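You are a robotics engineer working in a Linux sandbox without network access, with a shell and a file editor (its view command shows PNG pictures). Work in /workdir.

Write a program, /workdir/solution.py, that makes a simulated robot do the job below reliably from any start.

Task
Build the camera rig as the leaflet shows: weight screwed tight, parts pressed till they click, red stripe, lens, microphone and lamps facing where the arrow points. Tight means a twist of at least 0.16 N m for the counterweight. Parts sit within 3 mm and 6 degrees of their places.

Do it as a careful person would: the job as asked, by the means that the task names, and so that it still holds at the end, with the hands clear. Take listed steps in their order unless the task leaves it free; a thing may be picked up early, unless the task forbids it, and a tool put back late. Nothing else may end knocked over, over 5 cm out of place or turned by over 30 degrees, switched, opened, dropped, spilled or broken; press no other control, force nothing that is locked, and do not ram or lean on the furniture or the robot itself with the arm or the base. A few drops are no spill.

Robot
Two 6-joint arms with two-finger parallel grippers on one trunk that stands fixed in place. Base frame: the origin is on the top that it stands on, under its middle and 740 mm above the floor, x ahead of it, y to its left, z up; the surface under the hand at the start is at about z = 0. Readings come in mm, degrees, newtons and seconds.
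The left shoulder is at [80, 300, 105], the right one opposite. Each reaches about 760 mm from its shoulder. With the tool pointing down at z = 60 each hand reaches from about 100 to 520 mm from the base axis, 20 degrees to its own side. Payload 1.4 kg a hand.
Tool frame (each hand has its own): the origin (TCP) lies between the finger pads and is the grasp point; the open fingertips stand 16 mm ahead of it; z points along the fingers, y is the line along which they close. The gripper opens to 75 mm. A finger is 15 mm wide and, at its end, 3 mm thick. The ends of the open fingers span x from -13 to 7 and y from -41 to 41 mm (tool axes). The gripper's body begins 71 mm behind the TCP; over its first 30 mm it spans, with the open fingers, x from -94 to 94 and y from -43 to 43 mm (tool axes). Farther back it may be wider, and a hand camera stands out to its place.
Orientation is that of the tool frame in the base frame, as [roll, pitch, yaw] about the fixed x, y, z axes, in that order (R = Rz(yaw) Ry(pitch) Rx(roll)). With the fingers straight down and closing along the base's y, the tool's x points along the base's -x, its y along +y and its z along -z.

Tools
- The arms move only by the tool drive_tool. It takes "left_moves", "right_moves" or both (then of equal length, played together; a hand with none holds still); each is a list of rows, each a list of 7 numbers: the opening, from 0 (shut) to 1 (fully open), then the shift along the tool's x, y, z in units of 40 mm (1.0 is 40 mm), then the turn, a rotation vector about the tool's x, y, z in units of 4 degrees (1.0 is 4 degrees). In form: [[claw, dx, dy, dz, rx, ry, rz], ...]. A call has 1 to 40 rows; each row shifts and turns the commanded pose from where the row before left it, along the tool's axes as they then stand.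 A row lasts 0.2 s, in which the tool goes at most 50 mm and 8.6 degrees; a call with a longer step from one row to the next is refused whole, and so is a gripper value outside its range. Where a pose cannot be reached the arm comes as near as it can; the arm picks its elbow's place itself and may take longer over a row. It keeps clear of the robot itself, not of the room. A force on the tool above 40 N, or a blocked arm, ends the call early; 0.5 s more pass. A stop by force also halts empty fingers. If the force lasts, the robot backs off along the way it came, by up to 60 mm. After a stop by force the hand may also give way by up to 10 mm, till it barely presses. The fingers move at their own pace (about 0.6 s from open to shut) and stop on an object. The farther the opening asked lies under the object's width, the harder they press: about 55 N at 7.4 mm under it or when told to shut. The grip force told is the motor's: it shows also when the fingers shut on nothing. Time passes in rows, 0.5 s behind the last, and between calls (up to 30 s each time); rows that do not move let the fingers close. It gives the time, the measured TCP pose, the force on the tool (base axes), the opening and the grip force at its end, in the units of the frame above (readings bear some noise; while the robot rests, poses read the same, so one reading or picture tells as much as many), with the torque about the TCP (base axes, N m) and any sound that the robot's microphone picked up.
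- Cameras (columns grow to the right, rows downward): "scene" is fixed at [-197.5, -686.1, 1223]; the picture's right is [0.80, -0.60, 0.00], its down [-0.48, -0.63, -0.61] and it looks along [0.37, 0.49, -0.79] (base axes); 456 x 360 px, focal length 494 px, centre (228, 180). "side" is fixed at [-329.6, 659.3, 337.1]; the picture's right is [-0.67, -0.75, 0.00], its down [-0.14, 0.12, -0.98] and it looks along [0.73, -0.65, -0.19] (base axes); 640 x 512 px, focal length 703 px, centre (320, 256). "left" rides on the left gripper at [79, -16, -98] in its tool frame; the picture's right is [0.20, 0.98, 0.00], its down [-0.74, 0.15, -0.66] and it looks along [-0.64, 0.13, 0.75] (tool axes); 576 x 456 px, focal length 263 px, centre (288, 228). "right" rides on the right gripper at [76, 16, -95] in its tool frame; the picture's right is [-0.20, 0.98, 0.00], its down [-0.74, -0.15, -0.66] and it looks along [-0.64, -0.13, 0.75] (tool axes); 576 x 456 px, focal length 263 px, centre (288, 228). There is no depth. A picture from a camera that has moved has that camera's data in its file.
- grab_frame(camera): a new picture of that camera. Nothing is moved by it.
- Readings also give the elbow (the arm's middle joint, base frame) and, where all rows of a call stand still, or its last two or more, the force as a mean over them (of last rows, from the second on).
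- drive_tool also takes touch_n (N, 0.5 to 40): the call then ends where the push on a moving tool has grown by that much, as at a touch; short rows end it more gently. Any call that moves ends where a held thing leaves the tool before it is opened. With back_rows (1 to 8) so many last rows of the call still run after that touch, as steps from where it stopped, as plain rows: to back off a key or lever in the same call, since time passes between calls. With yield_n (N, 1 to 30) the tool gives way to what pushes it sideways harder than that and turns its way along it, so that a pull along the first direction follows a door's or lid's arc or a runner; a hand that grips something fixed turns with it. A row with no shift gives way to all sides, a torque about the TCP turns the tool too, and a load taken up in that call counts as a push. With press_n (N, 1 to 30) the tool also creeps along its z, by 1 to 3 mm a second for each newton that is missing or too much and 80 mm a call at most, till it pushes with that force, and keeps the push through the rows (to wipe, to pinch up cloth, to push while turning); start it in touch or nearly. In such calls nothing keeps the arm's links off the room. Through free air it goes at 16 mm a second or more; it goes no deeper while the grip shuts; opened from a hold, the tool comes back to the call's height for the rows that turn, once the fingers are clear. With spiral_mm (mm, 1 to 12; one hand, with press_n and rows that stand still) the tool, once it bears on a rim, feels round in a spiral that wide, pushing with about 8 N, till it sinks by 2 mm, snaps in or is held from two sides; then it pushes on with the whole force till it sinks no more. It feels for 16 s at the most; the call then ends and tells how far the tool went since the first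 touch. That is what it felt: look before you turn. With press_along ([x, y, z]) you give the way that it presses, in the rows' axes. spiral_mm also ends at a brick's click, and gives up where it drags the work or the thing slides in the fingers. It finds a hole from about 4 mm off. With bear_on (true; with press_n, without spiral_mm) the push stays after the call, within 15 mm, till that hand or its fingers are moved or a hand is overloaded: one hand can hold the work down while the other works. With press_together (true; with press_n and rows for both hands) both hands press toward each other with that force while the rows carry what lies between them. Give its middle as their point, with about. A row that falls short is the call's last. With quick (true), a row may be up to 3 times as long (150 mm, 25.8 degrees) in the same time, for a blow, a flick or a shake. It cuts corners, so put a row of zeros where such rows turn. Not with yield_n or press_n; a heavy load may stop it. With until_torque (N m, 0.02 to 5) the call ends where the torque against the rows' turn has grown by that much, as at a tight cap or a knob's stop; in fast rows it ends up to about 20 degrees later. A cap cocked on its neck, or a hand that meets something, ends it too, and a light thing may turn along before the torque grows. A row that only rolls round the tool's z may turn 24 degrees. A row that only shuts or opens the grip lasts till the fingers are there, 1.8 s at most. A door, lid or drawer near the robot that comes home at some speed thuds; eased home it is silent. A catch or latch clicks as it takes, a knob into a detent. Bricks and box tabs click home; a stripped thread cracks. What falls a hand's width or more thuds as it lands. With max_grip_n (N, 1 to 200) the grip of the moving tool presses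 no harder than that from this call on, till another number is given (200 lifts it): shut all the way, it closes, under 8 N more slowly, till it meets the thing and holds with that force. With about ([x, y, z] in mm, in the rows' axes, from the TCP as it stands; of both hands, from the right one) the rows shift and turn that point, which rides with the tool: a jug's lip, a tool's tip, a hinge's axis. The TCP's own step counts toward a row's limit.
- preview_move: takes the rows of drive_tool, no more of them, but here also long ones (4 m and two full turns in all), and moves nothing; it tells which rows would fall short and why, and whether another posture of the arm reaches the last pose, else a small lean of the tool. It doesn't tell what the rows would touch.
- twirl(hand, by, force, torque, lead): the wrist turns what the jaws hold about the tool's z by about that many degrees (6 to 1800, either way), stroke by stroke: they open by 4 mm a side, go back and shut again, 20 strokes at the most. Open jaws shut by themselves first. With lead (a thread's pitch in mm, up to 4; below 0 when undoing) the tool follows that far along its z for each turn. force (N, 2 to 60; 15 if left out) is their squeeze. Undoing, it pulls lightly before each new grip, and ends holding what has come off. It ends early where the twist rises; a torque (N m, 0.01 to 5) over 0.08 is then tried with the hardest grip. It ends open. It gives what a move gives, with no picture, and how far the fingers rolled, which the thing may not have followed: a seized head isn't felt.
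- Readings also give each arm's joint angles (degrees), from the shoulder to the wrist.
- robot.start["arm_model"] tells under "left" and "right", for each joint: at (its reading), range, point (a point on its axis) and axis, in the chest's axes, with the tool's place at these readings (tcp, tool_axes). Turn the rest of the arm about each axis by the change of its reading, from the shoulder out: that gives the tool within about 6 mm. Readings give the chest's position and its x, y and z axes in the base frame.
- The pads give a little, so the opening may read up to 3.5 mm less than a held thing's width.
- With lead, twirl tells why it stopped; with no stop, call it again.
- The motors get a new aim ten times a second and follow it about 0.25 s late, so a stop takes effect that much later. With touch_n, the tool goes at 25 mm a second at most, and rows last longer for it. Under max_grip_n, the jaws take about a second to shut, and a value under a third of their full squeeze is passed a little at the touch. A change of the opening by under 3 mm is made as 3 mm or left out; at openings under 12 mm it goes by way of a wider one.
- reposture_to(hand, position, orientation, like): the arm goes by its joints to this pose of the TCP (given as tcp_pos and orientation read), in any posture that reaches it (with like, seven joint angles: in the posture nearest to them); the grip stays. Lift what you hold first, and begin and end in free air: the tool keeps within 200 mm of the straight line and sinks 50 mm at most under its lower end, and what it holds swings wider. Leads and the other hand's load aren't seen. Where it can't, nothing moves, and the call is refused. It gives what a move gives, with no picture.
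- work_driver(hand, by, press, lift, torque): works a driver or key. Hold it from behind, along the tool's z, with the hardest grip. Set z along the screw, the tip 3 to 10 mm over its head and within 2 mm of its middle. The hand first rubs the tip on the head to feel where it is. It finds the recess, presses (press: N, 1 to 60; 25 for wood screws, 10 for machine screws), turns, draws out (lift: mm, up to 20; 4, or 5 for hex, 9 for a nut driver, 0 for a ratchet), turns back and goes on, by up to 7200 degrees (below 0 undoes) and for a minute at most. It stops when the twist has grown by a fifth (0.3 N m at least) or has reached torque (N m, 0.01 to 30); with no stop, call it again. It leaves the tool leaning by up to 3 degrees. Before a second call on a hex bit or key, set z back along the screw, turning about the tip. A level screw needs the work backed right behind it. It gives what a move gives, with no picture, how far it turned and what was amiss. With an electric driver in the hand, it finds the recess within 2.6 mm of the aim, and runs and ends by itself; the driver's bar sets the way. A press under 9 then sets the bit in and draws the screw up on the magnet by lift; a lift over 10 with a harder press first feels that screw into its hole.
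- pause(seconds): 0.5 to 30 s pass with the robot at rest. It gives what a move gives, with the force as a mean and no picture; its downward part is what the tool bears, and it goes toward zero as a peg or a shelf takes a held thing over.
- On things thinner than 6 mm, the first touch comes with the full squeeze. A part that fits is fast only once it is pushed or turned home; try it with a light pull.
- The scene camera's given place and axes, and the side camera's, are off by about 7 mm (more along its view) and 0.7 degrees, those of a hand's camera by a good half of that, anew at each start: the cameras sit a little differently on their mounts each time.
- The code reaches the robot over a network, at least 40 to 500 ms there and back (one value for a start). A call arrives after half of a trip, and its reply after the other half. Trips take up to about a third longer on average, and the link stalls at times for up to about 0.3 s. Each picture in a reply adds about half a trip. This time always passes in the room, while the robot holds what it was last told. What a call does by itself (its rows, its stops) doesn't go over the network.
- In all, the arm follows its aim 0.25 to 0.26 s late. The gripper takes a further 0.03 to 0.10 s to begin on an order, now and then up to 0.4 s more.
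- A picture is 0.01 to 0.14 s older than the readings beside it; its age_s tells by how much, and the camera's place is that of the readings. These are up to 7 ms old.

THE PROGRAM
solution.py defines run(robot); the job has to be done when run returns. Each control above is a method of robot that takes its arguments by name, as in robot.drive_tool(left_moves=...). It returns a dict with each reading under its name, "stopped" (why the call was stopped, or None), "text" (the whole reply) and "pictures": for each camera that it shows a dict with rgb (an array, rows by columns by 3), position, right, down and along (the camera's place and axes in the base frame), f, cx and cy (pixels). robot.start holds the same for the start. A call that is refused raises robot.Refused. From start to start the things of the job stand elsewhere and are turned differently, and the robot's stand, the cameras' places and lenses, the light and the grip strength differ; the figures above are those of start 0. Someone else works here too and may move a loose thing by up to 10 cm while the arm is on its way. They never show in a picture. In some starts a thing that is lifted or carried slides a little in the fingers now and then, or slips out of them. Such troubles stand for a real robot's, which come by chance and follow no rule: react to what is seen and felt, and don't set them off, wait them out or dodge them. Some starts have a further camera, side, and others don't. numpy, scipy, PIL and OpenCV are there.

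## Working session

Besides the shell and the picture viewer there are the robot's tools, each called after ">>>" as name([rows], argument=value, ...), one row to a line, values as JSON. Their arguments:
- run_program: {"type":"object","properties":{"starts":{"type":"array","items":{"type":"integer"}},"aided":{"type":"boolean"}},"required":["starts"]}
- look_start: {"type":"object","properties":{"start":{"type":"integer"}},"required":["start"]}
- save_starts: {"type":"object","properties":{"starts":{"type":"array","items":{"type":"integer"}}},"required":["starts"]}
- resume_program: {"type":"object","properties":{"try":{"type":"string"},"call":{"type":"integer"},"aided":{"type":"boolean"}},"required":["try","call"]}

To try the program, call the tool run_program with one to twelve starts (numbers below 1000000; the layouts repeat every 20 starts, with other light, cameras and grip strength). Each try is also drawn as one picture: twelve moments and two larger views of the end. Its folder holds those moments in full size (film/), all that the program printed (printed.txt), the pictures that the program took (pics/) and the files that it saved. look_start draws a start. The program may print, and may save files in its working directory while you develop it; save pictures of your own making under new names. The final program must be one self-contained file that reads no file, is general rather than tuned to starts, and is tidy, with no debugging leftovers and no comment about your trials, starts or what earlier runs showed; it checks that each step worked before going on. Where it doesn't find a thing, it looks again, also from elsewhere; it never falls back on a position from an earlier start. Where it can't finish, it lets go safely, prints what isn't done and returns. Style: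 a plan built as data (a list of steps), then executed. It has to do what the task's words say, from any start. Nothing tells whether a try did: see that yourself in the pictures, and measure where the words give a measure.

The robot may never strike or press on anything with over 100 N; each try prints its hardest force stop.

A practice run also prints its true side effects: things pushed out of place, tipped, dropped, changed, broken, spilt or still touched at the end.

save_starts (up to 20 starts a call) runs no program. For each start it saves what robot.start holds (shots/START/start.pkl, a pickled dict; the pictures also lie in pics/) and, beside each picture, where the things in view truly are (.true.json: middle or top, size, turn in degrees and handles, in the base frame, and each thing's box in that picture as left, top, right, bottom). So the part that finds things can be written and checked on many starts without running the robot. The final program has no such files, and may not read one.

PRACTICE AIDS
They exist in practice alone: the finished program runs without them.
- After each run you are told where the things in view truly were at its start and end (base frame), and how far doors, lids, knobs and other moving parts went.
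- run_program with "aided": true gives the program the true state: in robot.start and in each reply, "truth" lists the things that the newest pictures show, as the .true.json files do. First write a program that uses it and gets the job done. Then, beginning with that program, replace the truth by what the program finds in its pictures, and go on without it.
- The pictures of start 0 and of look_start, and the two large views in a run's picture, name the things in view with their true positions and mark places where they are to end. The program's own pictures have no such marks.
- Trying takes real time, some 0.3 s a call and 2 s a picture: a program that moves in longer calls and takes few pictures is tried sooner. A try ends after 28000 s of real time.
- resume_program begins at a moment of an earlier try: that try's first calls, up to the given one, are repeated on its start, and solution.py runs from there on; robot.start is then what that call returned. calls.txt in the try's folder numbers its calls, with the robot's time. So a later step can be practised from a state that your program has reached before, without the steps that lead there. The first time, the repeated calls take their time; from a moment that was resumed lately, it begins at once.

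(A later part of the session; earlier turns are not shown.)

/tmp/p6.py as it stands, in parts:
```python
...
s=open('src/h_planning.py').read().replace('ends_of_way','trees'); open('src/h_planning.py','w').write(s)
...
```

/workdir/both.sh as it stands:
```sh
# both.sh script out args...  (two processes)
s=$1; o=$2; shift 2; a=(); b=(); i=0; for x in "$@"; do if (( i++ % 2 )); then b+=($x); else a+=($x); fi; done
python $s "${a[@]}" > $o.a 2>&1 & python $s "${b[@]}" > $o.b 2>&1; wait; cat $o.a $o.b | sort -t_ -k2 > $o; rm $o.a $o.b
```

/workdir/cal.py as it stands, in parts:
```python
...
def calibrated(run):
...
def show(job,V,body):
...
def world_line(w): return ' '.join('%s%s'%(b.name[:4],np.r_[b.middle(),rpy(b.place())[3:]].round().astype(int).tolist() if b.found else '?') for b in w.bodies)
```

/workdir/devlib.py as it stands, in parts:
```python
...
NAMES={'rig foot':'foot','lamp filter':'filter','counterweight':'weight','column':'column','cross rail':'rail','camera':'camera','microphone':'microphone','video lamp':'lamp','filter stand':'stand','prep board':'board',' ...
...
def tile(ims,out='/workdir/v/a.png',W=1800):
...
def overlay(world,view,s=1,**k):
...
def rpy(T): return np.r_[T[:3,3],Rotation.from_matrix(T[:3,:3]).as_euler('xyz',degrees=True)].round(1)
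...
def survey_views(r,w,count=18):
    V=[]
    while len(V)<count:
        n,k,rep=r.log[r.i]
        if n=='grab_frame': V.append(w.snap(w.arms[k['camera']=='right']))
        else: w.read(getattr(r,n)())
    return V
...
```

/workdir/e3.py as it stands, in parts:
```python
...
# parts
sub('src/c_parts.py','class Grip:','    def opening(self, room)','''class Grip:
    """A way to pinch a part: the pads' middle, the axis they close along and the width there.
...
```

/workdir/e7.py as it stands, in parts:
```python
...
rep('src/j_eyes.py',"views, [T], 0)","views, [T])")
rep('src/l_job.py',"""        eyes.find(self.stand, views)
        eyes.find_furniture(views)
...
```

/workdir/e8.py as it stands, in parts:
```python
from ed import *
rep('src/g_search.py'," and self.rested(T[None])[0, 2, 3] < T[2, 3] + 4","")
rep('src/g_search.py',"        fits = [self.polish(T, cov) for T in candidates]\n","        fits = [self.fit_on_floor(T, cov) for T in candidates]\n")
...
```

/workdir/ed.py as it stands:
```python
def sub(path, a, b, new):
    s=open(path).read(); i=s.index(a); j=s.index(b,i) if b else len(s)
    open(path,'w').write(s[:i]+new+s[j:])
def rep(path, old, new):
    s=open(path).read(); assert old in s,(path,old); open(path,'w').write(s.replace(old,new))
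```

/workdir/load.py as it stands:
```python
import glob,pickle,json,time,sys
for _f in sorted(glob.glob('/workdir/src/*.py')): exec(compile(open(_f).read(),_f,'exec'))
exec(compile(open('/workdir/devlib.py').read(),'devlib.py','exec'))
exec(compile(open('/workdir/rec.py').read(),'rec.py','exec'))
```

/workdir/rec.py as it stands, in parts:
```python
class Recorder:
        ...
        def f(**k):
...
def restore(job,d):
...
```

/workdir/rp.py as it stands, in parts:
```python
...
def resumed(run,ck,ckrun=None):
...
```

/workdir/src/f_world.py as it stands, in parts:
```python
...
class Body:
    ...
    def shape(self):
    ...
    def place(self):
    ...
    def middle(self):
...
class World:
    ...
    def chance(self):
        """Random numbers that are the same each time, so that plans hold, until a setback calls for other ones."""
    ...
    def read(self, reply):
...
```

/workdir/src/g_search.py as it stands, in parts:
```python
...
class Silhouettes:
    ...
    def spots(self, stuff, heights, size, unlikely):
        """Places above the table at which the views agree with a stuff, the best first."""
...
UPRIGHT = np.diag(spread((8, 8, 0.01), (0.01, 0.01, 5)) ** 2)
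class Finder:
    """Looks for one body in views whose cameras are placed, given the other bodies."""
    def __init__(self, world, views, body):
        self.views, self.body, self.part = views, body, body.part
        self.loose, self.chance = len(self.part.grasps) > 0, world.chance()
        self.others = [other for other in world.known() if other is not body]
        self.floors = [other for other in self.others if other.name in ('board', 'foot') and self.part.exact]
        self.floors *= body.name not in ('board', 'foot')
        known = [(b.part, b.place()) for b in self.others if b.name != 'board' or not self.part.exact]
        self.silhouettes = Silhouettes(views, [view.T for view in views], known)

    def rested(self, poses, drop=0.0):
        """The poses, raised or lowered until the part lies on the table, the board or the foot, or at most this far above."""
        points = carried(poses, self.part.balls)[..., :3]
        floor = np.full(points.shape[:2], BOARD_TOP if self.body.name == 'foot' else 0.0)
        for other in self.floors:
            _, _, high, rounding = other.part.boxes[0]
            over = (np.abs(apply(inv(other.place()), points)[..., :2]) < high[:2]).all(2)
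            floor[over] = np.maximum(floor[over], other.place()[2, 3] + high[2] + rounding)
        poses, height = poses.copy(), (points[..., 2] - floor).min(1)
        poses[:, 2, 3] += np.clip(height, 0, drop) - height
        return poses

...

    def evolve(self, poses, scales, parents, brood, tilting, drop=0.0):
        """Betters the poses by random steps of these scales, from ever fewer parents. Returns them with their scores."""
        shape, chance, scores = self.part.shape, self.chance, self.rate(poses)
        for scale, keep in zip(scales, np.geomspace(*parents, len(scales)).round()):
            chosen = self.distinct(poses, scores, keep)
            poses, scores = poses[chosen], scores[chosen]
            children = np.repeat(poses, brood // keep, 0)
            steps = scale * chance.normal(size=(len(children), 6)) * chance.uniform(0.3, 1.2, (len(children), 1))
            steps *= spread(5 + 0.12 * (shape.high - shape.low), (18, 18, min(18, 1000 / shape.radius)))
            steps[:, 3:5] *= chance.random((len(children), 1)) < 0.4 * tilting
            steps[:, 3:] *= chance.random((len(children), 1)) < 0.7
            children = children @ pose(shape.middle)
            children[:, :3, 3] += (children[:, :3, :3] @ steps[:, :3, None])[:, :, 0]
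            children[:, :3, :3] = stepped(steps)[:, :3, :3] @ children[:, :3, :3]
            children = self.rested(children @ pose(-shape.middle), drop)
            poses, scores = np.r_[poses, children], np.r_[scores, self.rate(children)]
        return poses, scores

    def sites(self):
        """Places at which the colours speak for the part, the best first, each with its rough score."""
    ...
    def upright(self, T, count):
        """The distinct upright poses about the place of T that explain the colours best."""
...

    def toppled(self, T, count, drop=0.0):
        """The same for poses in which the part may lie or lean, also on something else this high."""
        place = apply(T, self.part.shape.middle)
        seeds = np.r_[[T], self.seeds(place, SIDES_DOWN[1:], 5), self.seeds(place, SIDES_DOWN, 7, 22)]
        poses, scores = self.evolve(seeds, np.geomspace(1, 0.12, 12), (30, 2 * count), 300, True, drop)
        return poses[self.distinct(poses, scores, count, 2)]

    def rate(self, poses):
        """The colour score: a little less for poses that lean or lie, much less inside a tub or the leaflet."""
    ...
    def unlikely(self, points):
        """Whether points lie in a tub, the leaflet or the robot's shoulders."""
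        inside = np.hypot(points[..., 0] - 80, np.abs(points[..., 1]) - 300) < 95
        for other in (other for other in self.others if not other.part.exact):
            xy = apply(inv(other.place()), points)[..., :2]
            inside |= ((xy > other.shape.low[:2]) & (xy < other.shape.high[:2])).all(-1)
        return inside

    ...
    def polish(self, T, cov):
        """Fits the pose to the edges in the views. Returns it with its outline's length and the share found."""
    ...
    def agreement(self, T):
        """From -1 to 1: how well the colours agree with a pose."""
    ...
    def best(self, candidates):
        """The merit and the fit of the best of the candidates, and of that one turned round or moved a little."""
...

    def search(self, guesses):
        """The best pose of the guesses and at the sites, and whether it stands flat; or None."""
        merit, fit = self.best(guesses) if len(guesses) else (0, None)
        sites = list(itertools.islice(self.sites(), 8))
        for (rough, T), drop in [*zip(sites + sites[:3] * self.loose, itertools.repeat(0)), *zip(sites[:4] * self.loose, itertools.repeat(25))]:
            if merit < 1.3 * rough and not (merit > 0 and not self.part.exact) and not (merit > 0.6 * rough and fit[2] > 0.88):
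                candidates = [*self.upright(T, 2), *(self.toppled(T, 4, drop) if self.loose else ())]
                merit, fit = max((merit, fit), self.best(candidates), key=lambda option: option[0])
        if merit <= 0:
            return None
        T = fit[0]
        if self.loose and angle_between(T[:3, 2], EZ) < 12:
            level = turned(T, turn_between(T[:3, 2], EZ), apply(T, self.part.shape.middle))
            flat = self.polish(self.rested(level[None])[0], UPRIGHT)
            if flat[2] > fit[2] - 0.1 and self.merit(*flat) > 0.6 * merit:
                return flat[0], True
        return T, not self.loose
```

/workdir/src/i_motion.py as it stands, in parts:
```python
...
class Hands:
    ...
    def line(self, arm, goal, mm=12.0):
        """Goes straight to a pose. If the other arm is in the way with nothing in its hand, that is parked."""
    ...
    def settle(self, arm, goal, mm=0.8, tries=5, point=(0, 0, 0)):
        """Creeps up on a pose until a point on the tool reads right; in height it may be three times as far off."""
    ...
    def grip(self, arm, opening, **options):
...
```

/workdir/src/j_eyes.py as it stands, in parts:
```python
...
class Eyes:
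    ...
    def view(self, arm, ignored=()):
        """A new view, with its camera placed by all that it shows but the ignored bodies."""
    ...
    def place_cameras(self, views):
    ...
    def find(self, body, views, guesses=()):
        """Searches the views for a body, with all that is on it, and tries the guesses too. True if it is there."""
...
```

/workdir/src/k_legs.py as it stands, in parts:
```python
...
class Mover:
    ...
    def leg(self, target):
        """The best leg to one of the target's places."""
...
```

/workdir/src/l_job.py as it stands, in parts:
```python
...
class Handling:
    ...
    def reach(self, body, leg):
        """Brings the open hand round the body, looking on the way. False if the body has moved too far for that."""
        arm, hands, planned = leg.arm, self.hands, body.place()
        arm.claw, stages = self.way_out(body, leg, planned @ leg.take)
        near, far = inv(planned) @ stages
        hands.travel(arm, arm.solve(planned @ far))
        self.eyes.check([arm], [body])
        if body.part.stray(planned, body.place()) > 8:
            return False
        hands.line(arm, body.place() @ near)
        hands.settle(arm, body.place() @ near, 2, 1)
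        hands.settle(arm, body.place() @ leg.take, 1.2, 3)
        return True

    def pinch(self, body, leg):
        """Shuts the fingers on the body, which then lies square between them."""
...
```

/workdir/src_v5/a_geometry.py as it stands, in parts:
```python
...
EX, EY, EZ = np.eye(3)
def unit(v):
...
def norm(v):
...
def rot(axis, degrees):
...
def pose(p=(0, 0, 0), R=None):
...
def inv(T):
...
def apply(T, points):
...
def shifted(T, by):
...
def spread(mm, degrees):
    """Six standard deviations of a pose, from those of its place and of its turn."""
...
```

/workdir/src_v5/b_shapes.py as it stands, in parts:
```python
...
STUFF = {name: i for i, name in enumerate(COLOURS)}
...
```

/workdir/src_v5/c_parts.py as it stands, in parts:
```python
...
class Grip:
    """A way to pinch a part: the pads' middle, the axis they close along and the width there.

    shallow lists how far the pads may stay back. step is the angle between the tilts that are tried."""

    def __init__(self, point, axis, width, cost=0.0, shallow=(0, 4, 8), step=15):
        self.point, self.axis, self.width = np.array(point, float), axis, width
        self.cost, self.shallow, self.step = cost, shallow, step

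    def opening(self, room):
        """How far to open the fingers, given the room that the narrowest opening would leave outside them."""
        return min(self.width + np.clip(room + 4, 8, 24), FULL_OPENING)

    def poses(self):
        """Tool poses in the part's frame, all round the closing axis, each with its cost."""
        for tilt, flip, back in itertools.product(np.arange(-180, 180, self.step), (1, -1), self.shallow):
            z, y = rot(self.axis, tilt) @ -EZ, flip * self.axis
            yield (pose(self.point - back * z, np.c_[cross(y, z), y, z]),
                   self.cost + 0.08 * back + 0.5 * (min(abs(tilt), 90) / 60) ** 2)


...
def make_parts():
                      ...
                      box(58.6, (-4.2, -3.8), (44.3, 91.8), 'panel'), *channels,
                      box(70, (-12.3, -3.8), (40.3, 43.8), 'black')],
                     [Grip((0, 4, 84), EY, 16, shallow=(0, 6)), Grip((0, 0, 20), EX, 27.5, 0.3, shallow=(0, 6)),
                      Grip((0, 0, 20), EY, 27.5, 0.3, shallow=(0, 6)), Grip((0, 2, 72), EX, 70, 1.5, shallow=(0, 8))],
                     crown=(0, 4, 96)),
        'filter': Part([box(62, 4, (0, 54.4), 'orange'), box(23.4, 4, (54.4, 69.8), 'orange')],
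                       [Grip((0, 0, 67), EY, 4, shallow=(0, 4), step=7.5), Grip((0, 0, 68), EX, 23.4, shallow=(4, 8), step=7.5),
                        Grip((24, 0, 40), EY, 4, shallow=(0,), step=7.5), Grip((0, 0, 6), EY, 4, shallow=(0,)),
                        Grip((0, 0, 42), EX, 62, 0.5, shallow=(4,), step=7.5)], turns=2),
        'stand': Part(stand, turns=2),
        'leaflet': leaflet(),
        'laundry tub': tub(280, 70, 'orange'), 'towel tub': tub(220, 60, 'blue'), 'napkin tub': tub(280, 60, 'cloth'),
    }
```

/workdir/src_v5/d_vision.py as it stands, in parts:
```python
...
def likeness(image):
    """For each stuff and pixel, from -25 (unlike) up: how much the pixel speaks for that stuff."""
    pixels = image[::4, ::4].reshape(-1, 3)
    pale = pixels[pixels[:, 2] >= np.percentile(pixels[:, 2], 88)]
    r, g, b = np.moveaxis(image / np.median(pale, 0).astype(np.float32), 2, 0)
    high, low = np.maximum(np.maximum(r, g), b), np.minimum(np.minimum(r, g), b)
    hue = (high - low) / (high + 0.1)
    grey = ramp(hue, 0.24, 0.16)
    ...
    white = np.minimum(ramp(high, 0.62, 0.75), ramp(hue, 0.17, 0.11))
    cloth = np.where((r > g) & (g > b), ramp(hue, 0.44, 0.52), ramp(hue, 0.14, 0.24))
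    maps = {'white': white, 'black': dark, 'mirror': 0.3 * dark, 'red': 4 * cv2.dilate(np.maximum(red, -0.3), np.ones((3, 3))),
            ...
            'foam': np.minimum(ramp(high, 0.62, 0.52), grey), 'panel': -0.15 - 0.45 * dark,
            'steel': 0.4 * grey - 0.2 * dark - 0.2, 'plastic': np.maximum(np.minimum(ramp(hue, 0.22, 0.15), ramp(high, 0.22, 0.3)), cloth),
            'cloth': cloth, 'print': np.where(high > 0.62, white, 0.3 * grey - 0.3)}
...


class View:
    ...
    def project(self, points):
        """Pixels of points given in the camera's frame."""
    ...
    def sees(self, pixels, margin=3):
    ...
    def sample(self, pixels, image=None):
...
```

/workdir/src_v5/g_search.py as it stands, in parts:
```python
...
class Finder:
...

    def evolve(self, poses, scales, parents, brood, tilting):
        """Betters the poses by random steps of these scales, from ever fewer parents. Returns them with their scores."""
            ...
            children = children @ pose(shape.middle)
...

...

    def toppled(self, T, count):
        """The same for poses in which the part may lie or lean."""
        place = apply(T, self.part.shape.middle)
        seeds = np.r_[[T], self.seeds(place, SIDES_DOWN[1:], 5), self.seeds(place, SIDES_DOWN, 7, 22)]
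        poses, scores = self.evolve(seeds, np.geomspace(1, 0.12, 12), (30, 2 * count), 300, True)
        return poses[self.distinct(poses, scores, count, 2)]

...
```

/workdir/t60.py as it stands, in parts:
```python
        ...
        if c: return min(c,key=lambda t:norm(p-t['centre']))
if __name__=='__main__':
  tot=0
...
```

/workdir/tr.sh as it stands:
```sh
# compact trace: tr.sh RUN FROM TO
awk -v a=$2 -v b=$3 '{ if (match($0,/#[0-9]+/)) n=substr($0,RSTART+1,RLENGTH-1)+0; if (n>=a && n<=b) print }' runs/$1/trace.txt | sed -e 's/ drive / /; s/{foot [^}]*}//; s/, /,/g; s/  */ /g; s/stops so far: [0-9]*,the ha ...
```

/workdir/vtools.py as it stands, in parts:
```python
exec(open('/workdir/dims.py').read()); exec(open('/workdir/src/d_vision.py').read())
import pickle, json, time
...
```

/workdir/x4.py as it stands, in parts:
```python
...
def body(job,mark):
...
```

```bash
cd /workdir; python - <<'E'
from ed import *
G='src/g_search.py'
rep(G,"""        for (rough, T), drop in [*zip(sites + sites[:3] * self.loose, itertools.repeat(0)), *zip(sites[:4] * self.loose, itertools.repeat(25))]:
""","""        for (rough, T), drop in [(site, 0) for site in sites] + list(itertools.product(sites[:4] * self.loose, (0, 25))):
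""")
E
grep -n "def survey_views" -A 14 devlib.py; grep -n "class Replay" -A 22 devlib.py
cat > t67.py <<'E'
# search for a body in the views of a recover round: RUN FROM CK NAME
import cal
from rp import *
def views_between(job,L,a,b):
    w=job.world; V=[]; r=w.robot.r
    for n in range(a+1,b+1):
        name,k,rep=L[n]
        if name=='grab_frame':
            r.i=n-L.first; V.append(job.eyes.view(w.arms[k['camera']=='right'],[x for x in w.bodies if x.name==sys.argv[4]]))
        else:
            w.read(rep)
    job.eyes.place_cameras(V); return V
if __name__=='__main__':
    job,L=resumed(sys.argv[1],int(sys.argv[3])); w=job.world; body=[b for b in w.bodies if b.name==sys.argv[4]][0]; body.T=None
    V=views_between(job,L,int(sys.argv[2]),int(sys.argv[3])); t=time.time(); job.eyes.find(body,V)
    print(len(V),'views',np.r_[body.middle(),rpy(body.place())[3:]].round(),'%.0f s'%(time.time()-t),[(t['centre'],t['tilt']) for n in range(int(sys.argv[2]),int(sys.argv[3])) for t in L[n][2].get('truth') or [] if NAMES.get(t['name'])==body.name][-1:])
    if len(sys.argv)>5: cal.show(job,V,body)
E
python t67.py 019_start130 48 87 weight s & python t67.py 019_start130 87 129 weight; wait
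```

```text
46:def survey_views(r,w,count=18):
47-    V=[]
48-    while len(V)<count:
49-        n,k,rep=r.log[r.i]
50-        if n=='grab_frame': V.append(w.snap(w.arms[k['camera']=='right']))
51-        else: w.read(getattr(r,n)())
52-    return V
53-def compare(w,TR,short=False):
54-    out=[]; f=[t for t in TR if t['name']=='rig foot']; off=(w.bodies[0].middle()-f[0]['centre'])*(1,1,0) if f and w.bodies[0].found else 0
55-    for b in w.bodies:
56-        if not b.found:
57-            out.append(b.name+':MISSING'); continue
58-        c=[t for t in TR if NAMES[t['name']]==b.name]
59-        if not c: continue
60-        T=b.place(); m=apply(T,b.shape.middle if b.name!='leaflet' else (0,96.5,133))-off
31:class Replay:
32-    """Feeds recorded replies back, whatever the arguments."""
33-    class Refused(Exception): pass
34-    def __init__(s,path):
35-        s.log=pickle.load(open(path if path.endswith('.pkl') else f'/workdir/runs/{path}/log.pkl','rb')); s.start=s.log[0][2]; s.i=1
36-    def __getattr__(s,name):
37-        def f(**k):
38-            n,_,r=s.log[s.i]; assert n==name,(s.i,n,name); s.i+=1; return r
39-        return f
40-    def truth(s):
41-        seen={}
42-        for _,_,r in s.log[:60]:
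43-            for t in (r.get('truth') or []):
44-                if t['name'] in NAMES: seen[t['name']+str(t['centre'])]=t
45-        return list(seen.values())
46-def survey_views(r,w,count=18):
47-    V=[]
48-    while len(V)<count:
49-        n,k,rep=r.log[r.i]
50-        if n=='grab_frame': V.append(w.snap(w.arms[k['camera']=='right']))
51-        else: w.read(getattr(r,n)())
52-    return V
53-def compare(w,TR,short=False):
20 views [ 541.  162.   27.   -4.  -56. -168.] 47 s [([455.0, 102.0, 42.0], 0)]
18 views [ 538.  158.   28.  168.  -68. -169.] 44 s [([455.0, 102.0, 42.0], 0)]
  site [309. 326.  28.] rough 2734 -> [312. 320.  29.   0.  -2.   5.] len 226 share 0.05 agree 0.22 rate 2701 merit 0
  site [320. 227.  33.] rough 2327 -> [320. 180.  28.   4.   0. 154.] len 252 share 0.05 agree 0.10 rate 1947 merit 0
  site [529. 161.  25.] rough 2298 -> [538. 160.  27.  70.  -3.  90.] len 227 share 0.64 agree 0.28 rate 345 merit 142
  site [333. 296.  26.] rough 2153 -> [340. 296.  29.   1.  -2.  23.] len 159 share 0.02 agree 0.20 rate 2876 merit 0
  site [531. 356.  24.] rough 1359 -> [560. 372.  17.   3.  -2.  81.] len 22 share 0.52 agree -0.01 rate -8 merit 0
```

```bash
cd /workdir; cat > t68.py <<'E'
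from t67 import *
job,L=resumed(sys.argv[1],int(sys.argv[3])); w=job.world; body=[b for b in w.bodies if b.name==sys.argv[4]][0]; body.T=None
V=views_between(job,L,int(sys.argv[2]),int(sys.argv[3])); print(cal.world_line(w)); p=np.array(eval(sys.argv[5]),float)
V=sorted(V,key=lambda v:norm(v.project(apply(inv(v.T),p))-v.centre)/200+norm(v.T[:3,3]-p)/200)
tile([overlay(w,v,1) for v in V[:6]],W=1730)
F=Finder(w,V,body); 
print([s.round().tolist() for s in itertools.islice(F.silhouettes.spots(F.part.skin.main,np.linspace(6,36,4),22,F.unlikely),32)])
T=pose(p-(0,0,16)); print('true rate',F.rate(T[None]),F.polish(T,UPRIGHT)[1:],F.agreement(T))
E
python t68.py 019_start130 48 87 weight "455,102,42"
```

```text
foot[318, 15, 27, 0, 0, -90] boar[352, 15, 5, 0, 0, 90] stan[299, -276, 18, 0, 0, -90] filt[273, -276, 49, 0, 0, -90] filt[324, -276, 49, 0, 0, -90] leaf[607, 261, 133, 0, 0, -90] laun[651, -127, 36, 0, 0, -89] towe[434, 578, 31, 0, 0, 90] napk[439, -548, 30, 0, 0, 90] colu[267, 155, 65, 0, 0, 0] rail[465, 16, 24, 0, 0, -90] came[280, 252, 47, 0, 0, 109] lamp[403, -292, 58, 0, 0, -58] lamp[524, -267, 54, 16, 15, 48] micr[444, 303, 32, 0, 0, 127] weig?
[[368.0, -396.0], [392.0, -396.0], [518.0, 156.0], [446.0, 96.0], [356.0, -420.0], [482.0, -390.0], [368.0, -372.0], [350.0, -444.0], [350.0, -492.0], [572.0, 42.0], [350.0, -468.0], [110.0, 198.0], [296.0, 276.0], [686.0, 120.0], [548.0, 36.0], [302.0, 252.0], [458.0, -396.0], [110.0, -192.0], [464.0, -372.0], [530.0, 348.0], [416.0, -396.0], [500.0, -408.0], [686.0, 144.0], [686.0, 168.0], [518.0, 132.0], [674.0, 36.0], [596.0, 42.0], [392.0, -372.0], [278.0, 294.0], [344.0, -396.0], [368.0, -720.0], [650.0, 30.0]]
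true rate [1727.66] (np.float64(341.96191459705295), np.float64(0.7628868952473569)) 0.18264259030645583
```

View /workdir/v/a.png

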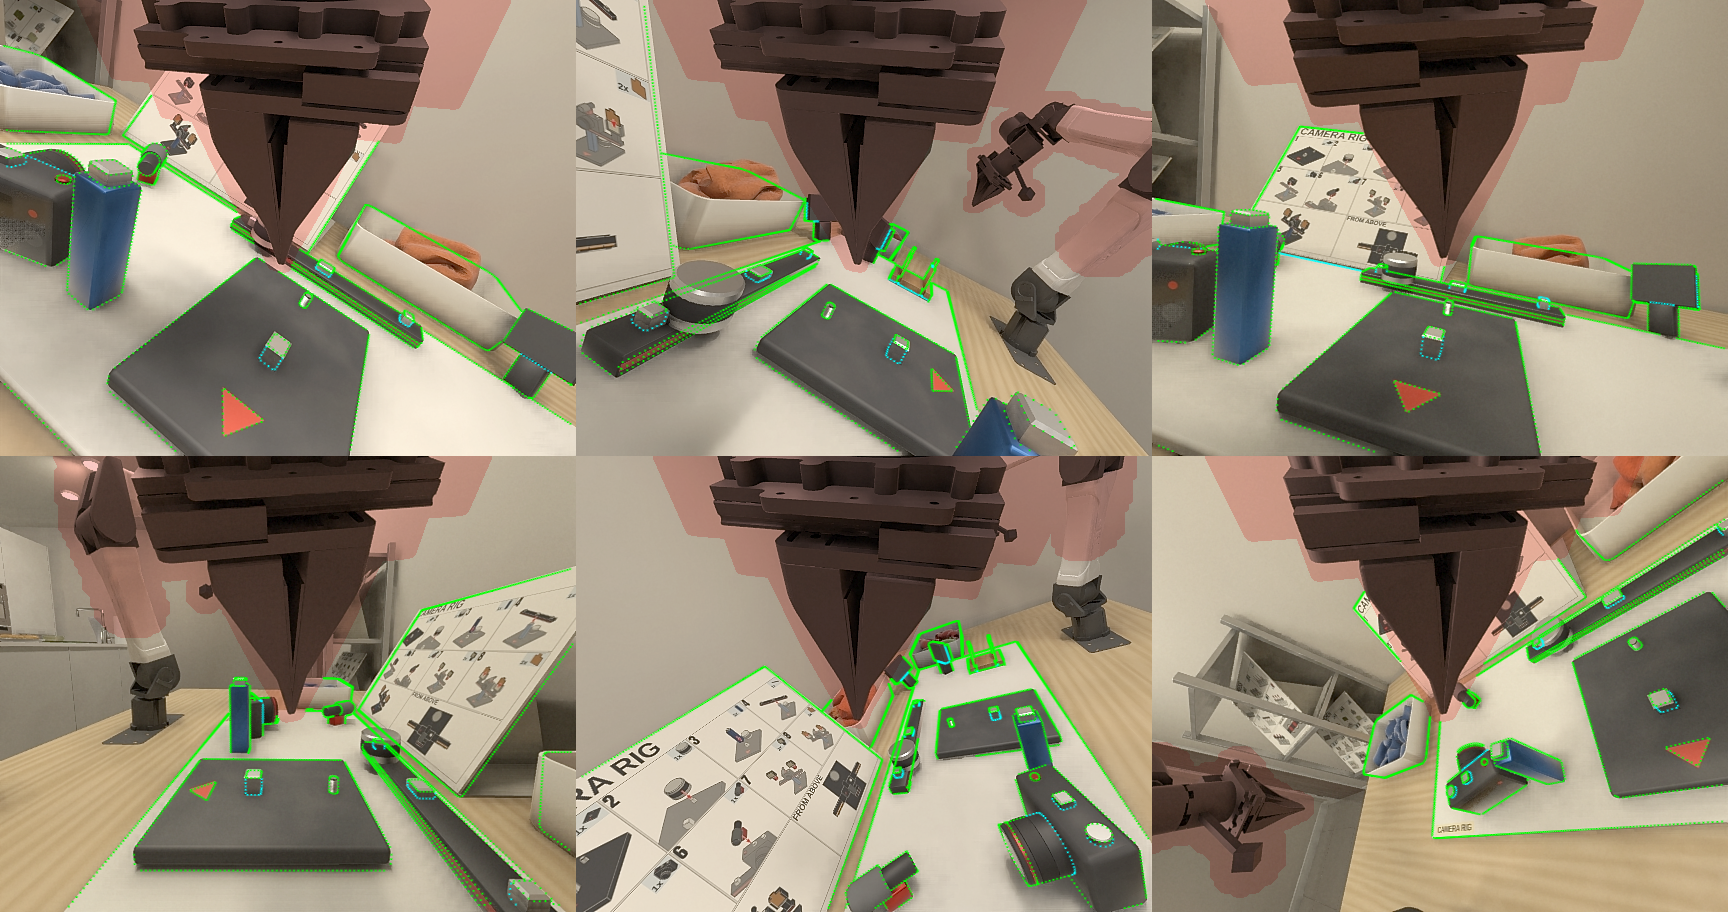

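```bash
cd /workdir; cp src_v5/g_search.py /tmp/g5.py; python - <<'E'
from ed import *
G='src/g_search.py'
rep(G,"def evolve(self, poses, scales, parents, brood, tilting, drop=0.0):","def evolve(self, poses, scales, parents, brood, tilting):")
rep(G,"self.rested(children @ pose(-shape.middle), drop)","self.rested(children @ pose(-shape.middle), self.perch)")
rep(G,'''    def toppled(self, T, count, drop=0.0):
        """The same for poses in which the part may lie or lean, also on something else this high."""''','''    def toppled(self, T, count):
        """The same for poses in which the part may lie or lean."""''')
rep(G,"(30, 2 * count), 300, True, drop)","(30, 2 * count), 300, True)")
rep(G,"def rested(self, poses, drop=0.0):","def rested(self, poses, perch=0.0):")
rep(G,"np.clip(height, 0, drop)","np.clip(height, 0, perch)")
rep(G,"self.loose, self.chance = len(self.part.grasps) > 0, world.chance()","self.loose, self.chance, self.perch = len(self.part.grasps) > 0, world.chance(), 0")
sub(G,"    def search(self, guesses):","        if merit <= 0:",'''    def comb(self, merit, fit):
        """The merit and the fit of the best pose at the sites, unless the given one is better."""
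        sites = list(itertools.islice(self.sites(), 8))
        for rough, T in sites + sites[:3] * 2 * self.loose:
            if merit < 1.3 * rough and not (merit > 0 and not self.part.exact) and not (merit > 0.6 * rough and fit[2] > 0.88):
                candidates = [*self.upright(T, 2), *(self.toppled(T, 4) if self.loose else ())]
                merit, fit = max((merit, fit), self.best(candidates), key=lambda option: option[0])
        return merit, fit

    def search(self, guesses):
        """The best pose of the guesses, on the table or on top of something, and whether it stands flat; or None."""
        merit, fit = self.comb(*(self.best(guesses) if len(guesses) else (0, None)))
        if self.loose and (merit <= 0 or fit[2] < 0.8):
            self.perch = 25
            merit, fit = self.comb(merit, fit)
''')
E
python t67.py 019_start130 48 87 weight & python t67.py 019_start130 87 129 weight; wait;  python t67.py 019_start130 129 171 weight & python t67.py 019_start130 171 213 weight; wait
```

```text
18 views [ 455.  100.   43.    0.    0. -167.] 75 s [([455.0, 102.0, 42.0], 0)]
20 views [535. 153.  35. -40.   7. -86.] 78 s [([455.0, 102.0, 42.0], 0)]
20 views [457. 101.  41.  -1.  -0. -52.] 37 s [([455.0, 102.0, 42.0], 0)]
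20 views [ 456.  101.   42.   -1.   -0. -157.] 76 s [([455.0, 102.0, 42.0], 0)]
```

```bash
cd /workdir; python - <<'E'
from ed import *
G='src/g_search.py'
rep(G,"""        for other in (other for other in self.others if not other.part.exact):
            xy = apply(inv(other.place()), points)[..., :2]
            inside |= ((xy > other.shape.low[:2]) & (xy < other.shape.high[:2])).all(-1)
""","""        margin = 0.3 * min(self.part.shape.high - self.part.shape.low) * self.loose
        for other in (other for other in self.others if not other.part.exact):
            xy = apply(inv(other.place()), points)[..., :2]
            inside |= ((xy > other.shape.low[:2] - margin) & (xy < other.shape.high[:2] + margin)).all(-1)
""")
E
python t67.py 019_start130 48 87 weight & python t67.py 019_start130 87 129 weight; wait; cat sets.sh; cat fake.py
```

```text
18 views [455. 100.  43.  -0.  -0.  -7.] 68 s [([455.0, 102.0, 42.0], 0)]
ALL="016_start100 016_start101 016_start102 016_start103 016_start104 017_start105 016_start106 017_start107 016_start108 016_start109 017_start110 017_start111 017_start112 017_start113 017_start114 017_start115 017_start116 017_start117 017_start118 017_start119 007_start0 007_start3 008_start1 015_start1 015_start2"
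export OMP_NUM_THREADS=1 OPENBLAS_NUM_THREADS=1
ALL="$ALL $(for k in 0 1 2 3 4 5 6 7 8 9; do echo -n "018_start12$k "; done)"
from truthworld import *
class FakeRobot:
    class Refused(Exception): pass
    def __init__(s,start): s.start=start; s.T={h:tool_reading(start,h) for h in('left','right')}; s.o={'left':75.,'right':75.}; s.job=None; s.clock=0; s.least={}
    def reply(s,**k):
        r=dict(stopped=None,text='',**k)
        for h,T in s.T.items():
            r.update({h+'_tcp_pos':T[:3,3].round(2).tolist(),h+'_orientation':Rotation.from_matrix(T[:3,:3]).as_euler('xyz',degrees=True).tolist(),h+'_opening':s.o[h],h+'_contact_force':[0,0,0],h+'_moment':[0,0,0],h+'_grip_force':0})
        return r
    def pause(s,seconds): return s.reply()
    def drive_tool(s,**k):
        extra={}
        for a in s.job.world.arms:
            rows=k.get(a.name+'_moves',[]); assert len(rows)<=40
            for row in rows:
                assert norm(row[1:4])*40<=50 and norm(row[4:])*4<=8.6 and 0<=row[0]<=1,row
                T=nudged(s.T[a.name],np.r_[np.array(row[1:4])*40,np.radians(np.array(row[4:])*4)]); s.clock+=.2
                q=solve_joints(inv(a.given_base)@T)
                if np.minimum(q-JOINT_RANGES[:,0],JOINT_RANGES[:,1]-q).min()<-1:
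                    r=s.reply(); r['text']='out of reach %s'%q.round(); say('   OUT OF REACH',a.name,q.round()); return r
                s.T[a.name]=T
            if rows:
                claw=rows[-1][0]*75; held=s.job.world.held_by(a)
                if claw>0: s.o[a.name]=claw
                elif not held and len(rows)==1 and not any(rows[0]) and s.o[a.name]>3: s.o[a.name]=a.grip.width-.4 if 'max_grip_n' in k else 47.5
                elif not held and s.o[a.name]!=47.5 and max(map(norm,rows))>.2: s.o[a.name]=0.
                if len(rows)==2 and rows[0]==rows[1] and any(rows[0][1:]): extra['heard']='snap'
        s.clock+=.7
        r=s.reply(**extra)
        if 'until_torque' in k: s.n=getattr(s,'n',0)+1
        if getattr(s,'n',0)>5: r['left_moment']=r['right_moment']=[0,0,.5]
        return r
    def grab_frame(s,camera):
        w=s.job.world; a=w.arms[camera=='right']; p=dict(s.start['pictures'][camera]); C=s.T[camera]@a.given_mount
        true=a.place(s.T[camera])@a.mount; img=np.zeros((456*2,576*2,3),np.uint8); img[:]=COLOURS['other']; polys=[]
        for b in w.known():
            T=inv(true)@b.place()
            for so in b.shape.solids:
                for pl,f in zip(so.planes,so.faces):
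                    P=apply(T,so.swollen(f,pl[:3]))
                    if (T[:3,:3]@pl[:3])@P[0]>=0: continue
                    Q=[]
                    for u,v in zip(P,np.roll(P,-1,0)):
                        if u[2]>10: Q.append(u)
                        if (u[2]>10)!=(v[2]>10): Q.append(u+(v-u)*(10-u[2])/(v[2]-u[2]))
                    if len(Q)>2: Q=np.array(Q); polys.append(({'board':1e5,'foot':1e4*(so is b.shape.solids[0])}.get(b.name,0)+norm(P.mean(0)),Q,PALETTE[so.stuff]))
        for d,Q,c in sorted(polys,key=lambda x:-x[0]):
            cv2.fillConvexPoly(img,(((Q[:,:2]/Q[:,2:]*p['f']+[p['cx'],p['cy']])*2-.5)*16).round().astype(np.int32),c.tolist(),cv2.LINE_8,4)
        p.update(rgb=cv2.resize(img,(576,456),interpolation=cv2.INTER_AREA),position=C[:3,3],right=C[:3,0],down=C[:3,1],along=C[:3,2])
        return dict(stopped=None,text='',pictures={camera:p})
def fake_job(k):
    f=FakeRobot(pickle.load(open(f'/workdir/shots/{k}/start.pkl','rb'))); job=Job(Recorder(f)); f.job=job; w=job.world
    B=truth_world(k,job.parts).bodies
    for b in B:
        w.put(getattr(job,b.name) if b.name in('foot','board','stand') else w.new_body(b.name,b.part),b.T,FLAT/3)
    for b in w.bodies:
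        if b.name=='filter' and job.stand.found: w.put(b,inv(job.stand.T)@b.T,FLAT/3,job.stand)
    w.cov[:72,:72]*=0.01; job.done=PLAN[:1]; job.eyes.rounds=1
    for a in w.arms: a.claw=0; job.hands.follow(a,[a.joints(),HOME,mirrored(a,PARKED)])
    instrument(job,False); return job,fTraceback (most recent call last):
  File "/workdir/t67.py", line 16, in <module>
    print(len(V),'views',np.r_[body.middle(),rpy(body.place())[3:]].round(),'%.0f s'%(time.time()-t),[(t['centre'],t['tilt']) for n in range(int(sys.argv[2]),int(sys.argv[3])) for t in L[n][2].get('truth') or [] if NAMES.get(t['name'])==body.name][-1:])
                               ~~~~~~~~~~~^^
  File "/workdir/src/f_world.py", line 33, in middle
    return apply(self.place(), self.shape.middle)
  File "/workdir/src/a_geometry.py", line 67, in apply
    return np.asarray(points, float) @ T[:3, :3].T + T[:3, 3]
                                       ~^^^^^^^^
TypeError: 'NoneType' object is not subscriptable
```

```bash
cd /workdir; . ./sets.sh; cat > t68.py <<'E'
from t67 import *
job,L=resumed(sys.argv[1],int(sys.argv[3])); w=job.world; body=[b for b in w.bodies if b.name==sys.argv[4]][0]; body.T=None
V=views_between(job,L,int(sys.argv[2]),int(sys.argv[3])); p=np.array(eval(sys.argv[5]),float)
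F=Finder(w,V,body); F.perch=25
print([s.round().astype(int).tolist() for s in itertools.islice(F.silhouettes.spots(F.part.skin.main,np.linspace(6,36,4),22,F.unlikely),32)])
print([(int(r),apply(T,body.shape.middle).round().astype(int).tolist()) for r,T in F.sites()])
T=pose(p-(0,0,16)); f=F.polish(T,np.diag(spread(3,3)**2)); print('true rate',F.rate(f[0][None]),f[1:],F.agreement(f[0]))
E
python t68.py 019_start130 87 129 weight "456,101,42" &  python t68.py 019_start130 48 87 weight "456,101,42" > o2.txt; wait; cat o2.txt
```

```text
[[440, 102], [368, -384], [476, -384], [302, 252], [302, 276], [392, -390], [278, 288], [518, 162], [410, -318], [302, 228], [452, -390], [458, -366], [110, -198], [284, 714], [368, -360], [500, -390], [164, 714], [542, 36], [344, -534], [518, 138], [344, -558], [380, -720], [140, 714], [110, 198], [440, 78], [344, -510], [356, -714], [116, 714], [260, 714], [290, -708], [338, 714], [218, 714]]
[(3319, [339, 281, 31]), (3120, [414, 106, 32]), (2838, [335, 219, 32]), (2197, [400, -321, 39]), (2160, [428, 84, 38]), (2070, [376, -355, 35]), (1197, [439, -345, 38]), (1185, [535, 161, 32]), (1003, [288, -734, 48]), (655, [542, 74, 31]), (635, [340, -733, 28]), (179, [486, -421, 18]), (93, [366, -570, 27]), (39, [367, -528, 25]), (27, [367, -378, 36]), (24, [368, -471, 24])]
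true rate [3471.35] (np.float64(382.88803177914167), np.float64(0.7891943524447769)) 0.26981435545196825
[[368, -384], [446, 96], [476, -384], [392, -390], [110, 198], [296, 276], [302, 252], [110, -192], [518, 156], [278, 294], [368, -720], [548, 30], [386, -366], [110, 174], [674, 30], [500, -390], [296, 228], [650, 30], [350, -366], [452, -390], [476, 108], [344, -390], [110, -150], [290, 714], [572, 36], [416, -396], [512, 132], [530, 12], [458, -366], [290, -708], [110, 150], [392, -714]]
[(3191, [334, 306, 34]), (2512, [319, 218, 40]), (1364, [405, -339, 37]), (1341, [361, -307, 33]), (1236, [460, 99, 41]), (1207, [520, 166, 33]), (1090, [322, -736, 37]), (875, [518, 136, 50]), (824, [571, 39, 49]), (740, [356, -745, 32]), (665, [537, 29, 53]), (231, [702, 33, 24]), (185, [490, -425, 21]), (157, [544, 61, 24]), (117, [427, -725, 40]), (112, [421, -419, 27]), (90, [679, 23, 27]), (35, [373, -378, 36]), (10, [464, -416, 29])]
true rate [1876.84] (np.float64(351.29593952588095), np.float64(0.7685141972410819)) 0.1935137302809033
```

```bash
cd /workdir; . ./sets.sh; cat > t69.py <<'E'
from cal import *
H={'top':[], 'side':[], 'board':[]}; ims=[]
for run in sys.argv[1:]:
    job,V,r=calibrated(run); w=job.world; restore(job,pickle.load(open(f'v/found_{run}.pkl','rb'))); job.eyes.place_cameras(V)
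    b=[b for b in w.bodies if b.name=='weight'][0]; sk=b.part.skin; got=0
    for v in V:
        px=v.image[::4,::4].reshape(-1,3); pale=np.median(px[px[:,2]>=np.percentile(px[:,2],88)],0)
        T=inv(v.T)@b.place(); P=apply(T,sk.points); vis=((sk.normals@T[:3,:3].T)*unit(P)).sum(1)<-0.3; pix=v.project(P); ok=vis&v.sees(pix)&(P[:,2]>50)&(sk.stuff==STUFF['steel'])
        if ok.sum()<10: continue
        hi=(v.sample(pix[ok][None])[0]/pale).max(1); top=sk.normals[ok,2]>0.9
        H['top']+=list(hi[top]); H['side']+=list(hi[~top])
        c=v.project(apply(T,(0,0,16))).astype(int); s=int(45*v.f/T[2,3])
        if got<2 and min(c)>s and c[0]<576-s and c[1]<456-s: got+=1; ims.append(cv2.resize(v.rgb[c[1]-s:c[1]+s,c[0]-s:c[0]+s],(120,120)))
        Tb=inv(v.T)@b.place(); Q=apply(Tb,np.array([rot(EZ,a)@(60,0,0) for a in range(0,360,20)])); q=v.project(Q); q=q[v.sees(q)]
        if len(q): H['board']+=list((v.sample(q[None])[0]/pale).max(1))
for k,x in H.items(): print(k,len(x),np.histogram(x,np.arange(0,1.35,0.1))[0]*100//len(x))
ims=ims[:42]; ims+=[ims[0]*0]*(-len(ims)%14); cv2.imwrite('v/a.png',np.vstack([np.hstack(ims[i:i+14]) for i in range(0,len(ims),14)])[...,::-1])
E
python t69.py $(echo $ALL | cut -d' ' -f1-22)
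```

```text
top 3803 [ 0  0  0  2 17 24 13 12  4  3  3  6  9]
side 3180 [ 0  0  0  5 28 35 16  6  4  1  0  0  0]
board 2982 [ 0  0  1  1  2  1  3  8 15 30 30  3  0]
```

View /workdir/v/a.png

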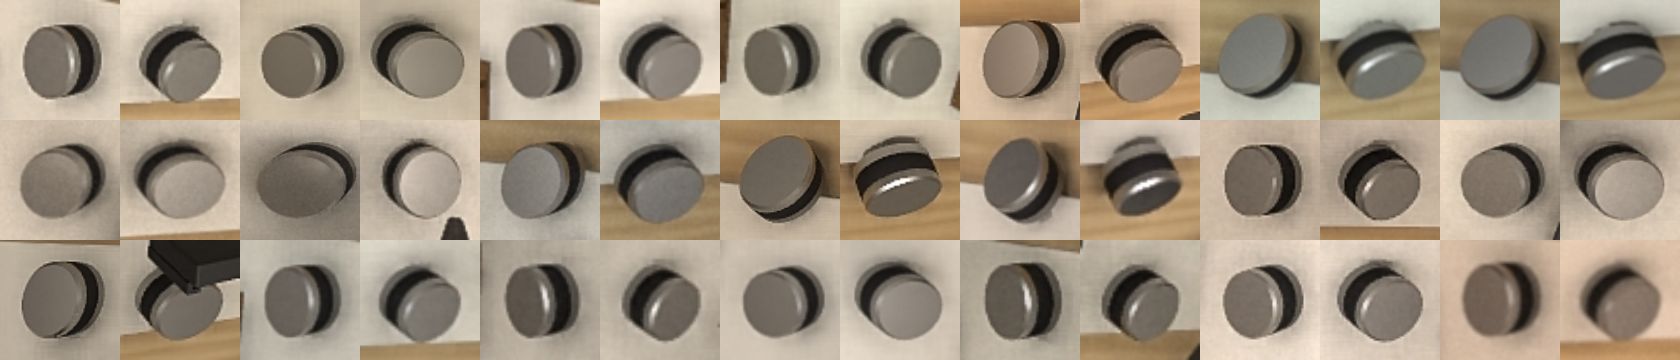

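```bash
cd /workdir; . ./sets.sh; python - <<'E'
from ed import *
V='src/d_vision.py'
rep(V,"""            'steel': 0.4 * grey - 0.2 * dark - 0.2, 'plastic'""","""            'steel': 0.7 * np.minimum(grey, steel), 'plastic'""")
rep(V,"""    cloth = np.where(""","""    steel = np.interp(high, (0.25, 0.42, 0.68, 0.9, 1.1, 1.2), (-0.7, 1, 1, -0.5, -0.5, 0))
    cloth = np.where(""")
E
python t68.py 019_start130 87 129 weight "456,101,42" | tail -2 &  python t68.py 019_start130 48 87 weight "456,101,42" > o2.txt; wait; tail -2 o2.txt; python t67.py 019_start130 48 87 weight & python t67.py 019_start130 87 129 weight; wait;  python t67.py 019_start130 129 171 weight & python t67.py 019_start130 171 213 weight; wait
```

```text
[(5302, [456, 99, 42]), (2183, [309, -724, 32]), (1779, [322, -747, 28]), (1262, [391, -720, 52]), (1016, [469, -398, 35]), (819, [406, -396, 34]), (642, [416, -323, 36]), (636, [536, 156, 28]), (634, [374, -427, 16]), (451, [561, 34, 43]), (382, [202, 725, 49]), (379, [485, -419, 21]), (341, [114, 726, 49]), (271, [131, 748, 43]), (189, [366, -570, 27]), (176, [291, 224, 35]), (175, [366, -519, 24]), (168, [241, 752, 38]), (154, [369, -478, 24]), (147, [297, 270, 26])]
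true rate [5942.21] (np.float64(382.88803177914167), np.float64(0.7891943524447769)) 0.46186455271492666
[(2817, [349, -754, 49]), (2737, [455, 101, 43]), (2699, [321, -727, 45]), (1748, [375, -395, 37]), (1473, [410, -397, 36]), (856, [473, -398, 39]), (614, [561, 26, 49]), (511, [683, 29, 24]), (220, [532, 160, 24]), (187, [251, 753, 38]), (152, [298, 269, 26])]
true rate [3460.83] (np.float64(351.29593952588095), np.float64(0.7685141972410819)) 0.35683316138688953
20 views [ 456.  101.   43.   -0.   -1. -127.] 11 s [([455.0, 102.0, 42.0], 0)]
18 views [ 455.  101.   43.   -0.    0. -169.] 50 s [([455.0, 102.0, 42.0], 0)]
20 views [ 457.  101.   41.    0.   -1. -139.] 6 s [([455.0, 102.0, 42.0], 0)]
20 views [ 456.  101.   42.   -1.    0. -114.] 5 s [([455.0, 102.0, 42.0], 0)]
```

```bash
cd /workdir; python - <<'E'
from ed import *
C='src/c_parts.py'
rep(C,'''    shallow lists how far the pads may stay back. step is the angle between the tilts that are tried."""

    def __init__(self, point, axis, width, cost=0.0, shallow=(0, 4, 8), step=15):
        self.point, self.axis, self.width = np.array(point, float), axis, width
        self.cost, self.shallow, self.step = cost, shallow, step
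''','''    shallow lists how far the pads may stay back. step is the angle between the tilts that are tried.
    dip is for a part that lies flat: how far the fingertips go on down, to rest on the table beside it."""

    def __init__(self, point, axis, width, cost=0.0, shallow=(0, 4, 8), step=15, dip=0):
        self.point, self.axis, self.width = np.array(point, float), axis, width
        self.cost, self.shallow, self.step, self.dip = cost, shallow, step, dip
''')
rep(C,"""Grip((0, 0, 42), EX, 62, 0.5, shallow=(4,), step=7.5)], turns=2),""","""Grip((0, 0, 42), EX, 62, 0.5, shallow=(4,), step=7.5),
                        Grip((0, 0, 30), EX, 62, 8, shallow=(15.5, 16.5), dip=4),
                        Grip((0, 0, 63), EX, 23.4, 9, shallow=(15.5, 16.5), dip=4)], turns=2),""")
J='src/l_job.py'
rep(J,"""        hands.settle(arm, body.place() @ leg.take, 1.2, 3)
""","""        hands.settle(arm, body.place() @ leg.take, 1.2, 3)
        if leg.grip.dip:
            hands.line(arm, shifted(body.place() @ leg.take, -leg.grip.dip * EZ), 2)
""")
E
python - <<'E'
import pickle,glob,collections
c=collections.Counter(); 
for f in sorted(glob.glob('/workdir/runs/01[89]*/log.pkl')):
    L=pickle.load(open(f,'rb'))
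    for n,(name,k,r) in enumerate(L):
        h=r.get('heard')
        if h:
            c[str(h)]+=1
            if 'snap' not in str(h) or 'pop' in str(h): print(f[-11:-8],n,h)
print(c)
E
```

```text
124 698 thud
124 703 pop
129 539 pop
130 48 thud
137 521 pop, thud
Counter({'snap': 112, 'thud': 2, 'pop': 2, 'pop, thud': 1})
```

```bash
cd /workdir; . ./sets.sh; (bash both.sh t26.py o1.txt $ALL; bash both.sh t52.py o2.txt $(echo $ALL | cut -d' ' -f1-20)) > /dev/null 2>&1 &
sleep 5; echo started
```

```text
started
```

```bash
cd /workdir; bash tr.sh 018_start129 533 545 220; echo; bash tr.sh 018_start124 700 706 200; python - <<'E'
import pickle
L=pickle.load(open('/workdir/runs/018_start129/log.pkl','rb')); print(L[539][2]['text'][-400:])
E
```

```text
 #533 r 9 [305.0,-327.0,232.4] F [1.7,-1.7,0.3] o 27.6 {lamp 328 -331 207 y80 t124} 
 #534 look r boar:157/1.00 stan:13/1.00 filt:42/0.99
 #535 r 25 [434.8,-7.2,308.1] F [3.8,2.4,2.6] o 27.6 {lamp 441 21 282 y-116 t126} 
 #536 look r foot:94/1.00 boar:94/1.00 colu:44/0.20 rail:66/0.97 came:85/0.89 lamp:35/1.00 micr:34/0.79 weig:62/0.53
 #537 r 33 [268.1,-86.7,270.5] F [-0.6,0.9,-1.8] o 27.6 {lamp 270 -71 238 y-103 t154} 
 #538 look r foot:80/0.90 boar:160/0.96 stan:85/0.96 filt:15/0.88 rail:8/1.00 came:59/1.00 lamp:57/1.00 micr:117/0.89 weig:49/0.60
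 #539 r 40 [351.4,-366.3,204.7] F [-3.3,0.7,-4.3] o 27.6 heard: pop {lamp 364 -348 177 y163 t130} 
 #540 r 4 [367.1,-316.8,263.4] F [-2.0,0.2,-4.8] o 27.6 {lamp 380 -293 241 y171 t116} 
 #541 look r foot:57/1.00 boar:159/0.92 stan:70/0.98 filt:39/0.79 filt:46/0.96 colu:16/0.52 rail:16/0.98 came:61/0.53 lamp:24/0.86 micr:15/0.34 weig:36/0.64
 #542 r 12 [210.5,-519.8,224.6] F [0.4,0.7,-0.6] o 27.6 {lamp 226 -518 193 y126 t142} 
 #543 look r foot:14/1.00 boar:147/1.00 stan:104/0.67 filt:42/0.66 filt:39/0.81 weig:23/0.78
 #544 r 18 [409.4,-357.1,238.7] F [-3.6,0.3,-2.8] o 27.6 {lamp 426 -372 211 y28 t128} 
 #545 look r boar:112/1.00

 #700 l 3 [247.1,111.3,253.2] F [0.9,1.1,1.8] o 35.0 {lamp 249 95 193 y-90 t5} 
 #701 l 6 [249.7,96.4,238.5] F [1.3,0.8,1.9] o 35.0 {lamp 249 95 193 y-90 t5} 
 #702 l 1 {'max_grip_n': 200} [249.7,96.4,238.5] F [0.54,0.34,0.13] o 15.4 M [0.0,0.0,-0.04] {lamp 250 95 193 y-90 t4} 
 #703 l 4 [249.5,97.3,262.5] F [-1.6,0.2,-5.5] o 15.4 heard: pop {lamp 249 95 217 y-90 t4} 
 #704 look l foot:53/1.00 boar:113/1.00 filt:23/0.00 came:81/1.00 micr:26/1.00 weig:60/0.75 | dfilt [0.0,-0.0,-0.0,0.0,-0.0,-0.0]
 #704 look l foot:53/1.00 boar:113/1.00 filt:23/0.00 rail:19/1.00 came:80/1.00 lamp:51/0.90 micr:26/1.00 weig:61/0.76 | dfilt [0.0,-0.0,-0.0,0.0,-0.0,-0.0] | dlamp [0.8,-0.0,0.5,0.0,-0.6,-0.1]
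 CHECK lamp moved [0.8,-0.0,0.5,0.0,-0.6,-0.1] est [249.2,99.2,218.6,4.0,-0.0,-89.9] true [249.0,95.0,217.0] y -90.0 t 4
 LEG line_up lamp left grip 0 tilt 44 cost 0.9 last #704
 #705 l 3 [258.0,96.8,271.2] F [-3.1,0.6,-5.9] o 15.4 {lamp 254 94 227 y-90 t1} 
 #706 r 37 [145.2,57.1,274.1] F [1.6,-2.2,-2.0] o 0.0 {lamp 254 94 228 y-90 t1} 
0, -102.4]
right_contact_force: [-3.3, 0.7, -4.3]
right_moment: [-0.04, -0.06, 0.03]
right_opening: 27.6
right_grip_force: 50.2
right_joint angles: [-13.9, -7.5, 0.0, 94.5, 75.3, 73.3, -86.3]
right_elbow: [45.9, -295.9, 366.8]
right joints allow a turn about the tool's z of: [220.0, -30.0]
chest position: [-0.0, 0.0, 105.1]
chest axes: [[1.0, 0.0, 0.0], [0.0, 1.0, 0.0], [0.0, 0.0, 1.0]]
heard: pop
```

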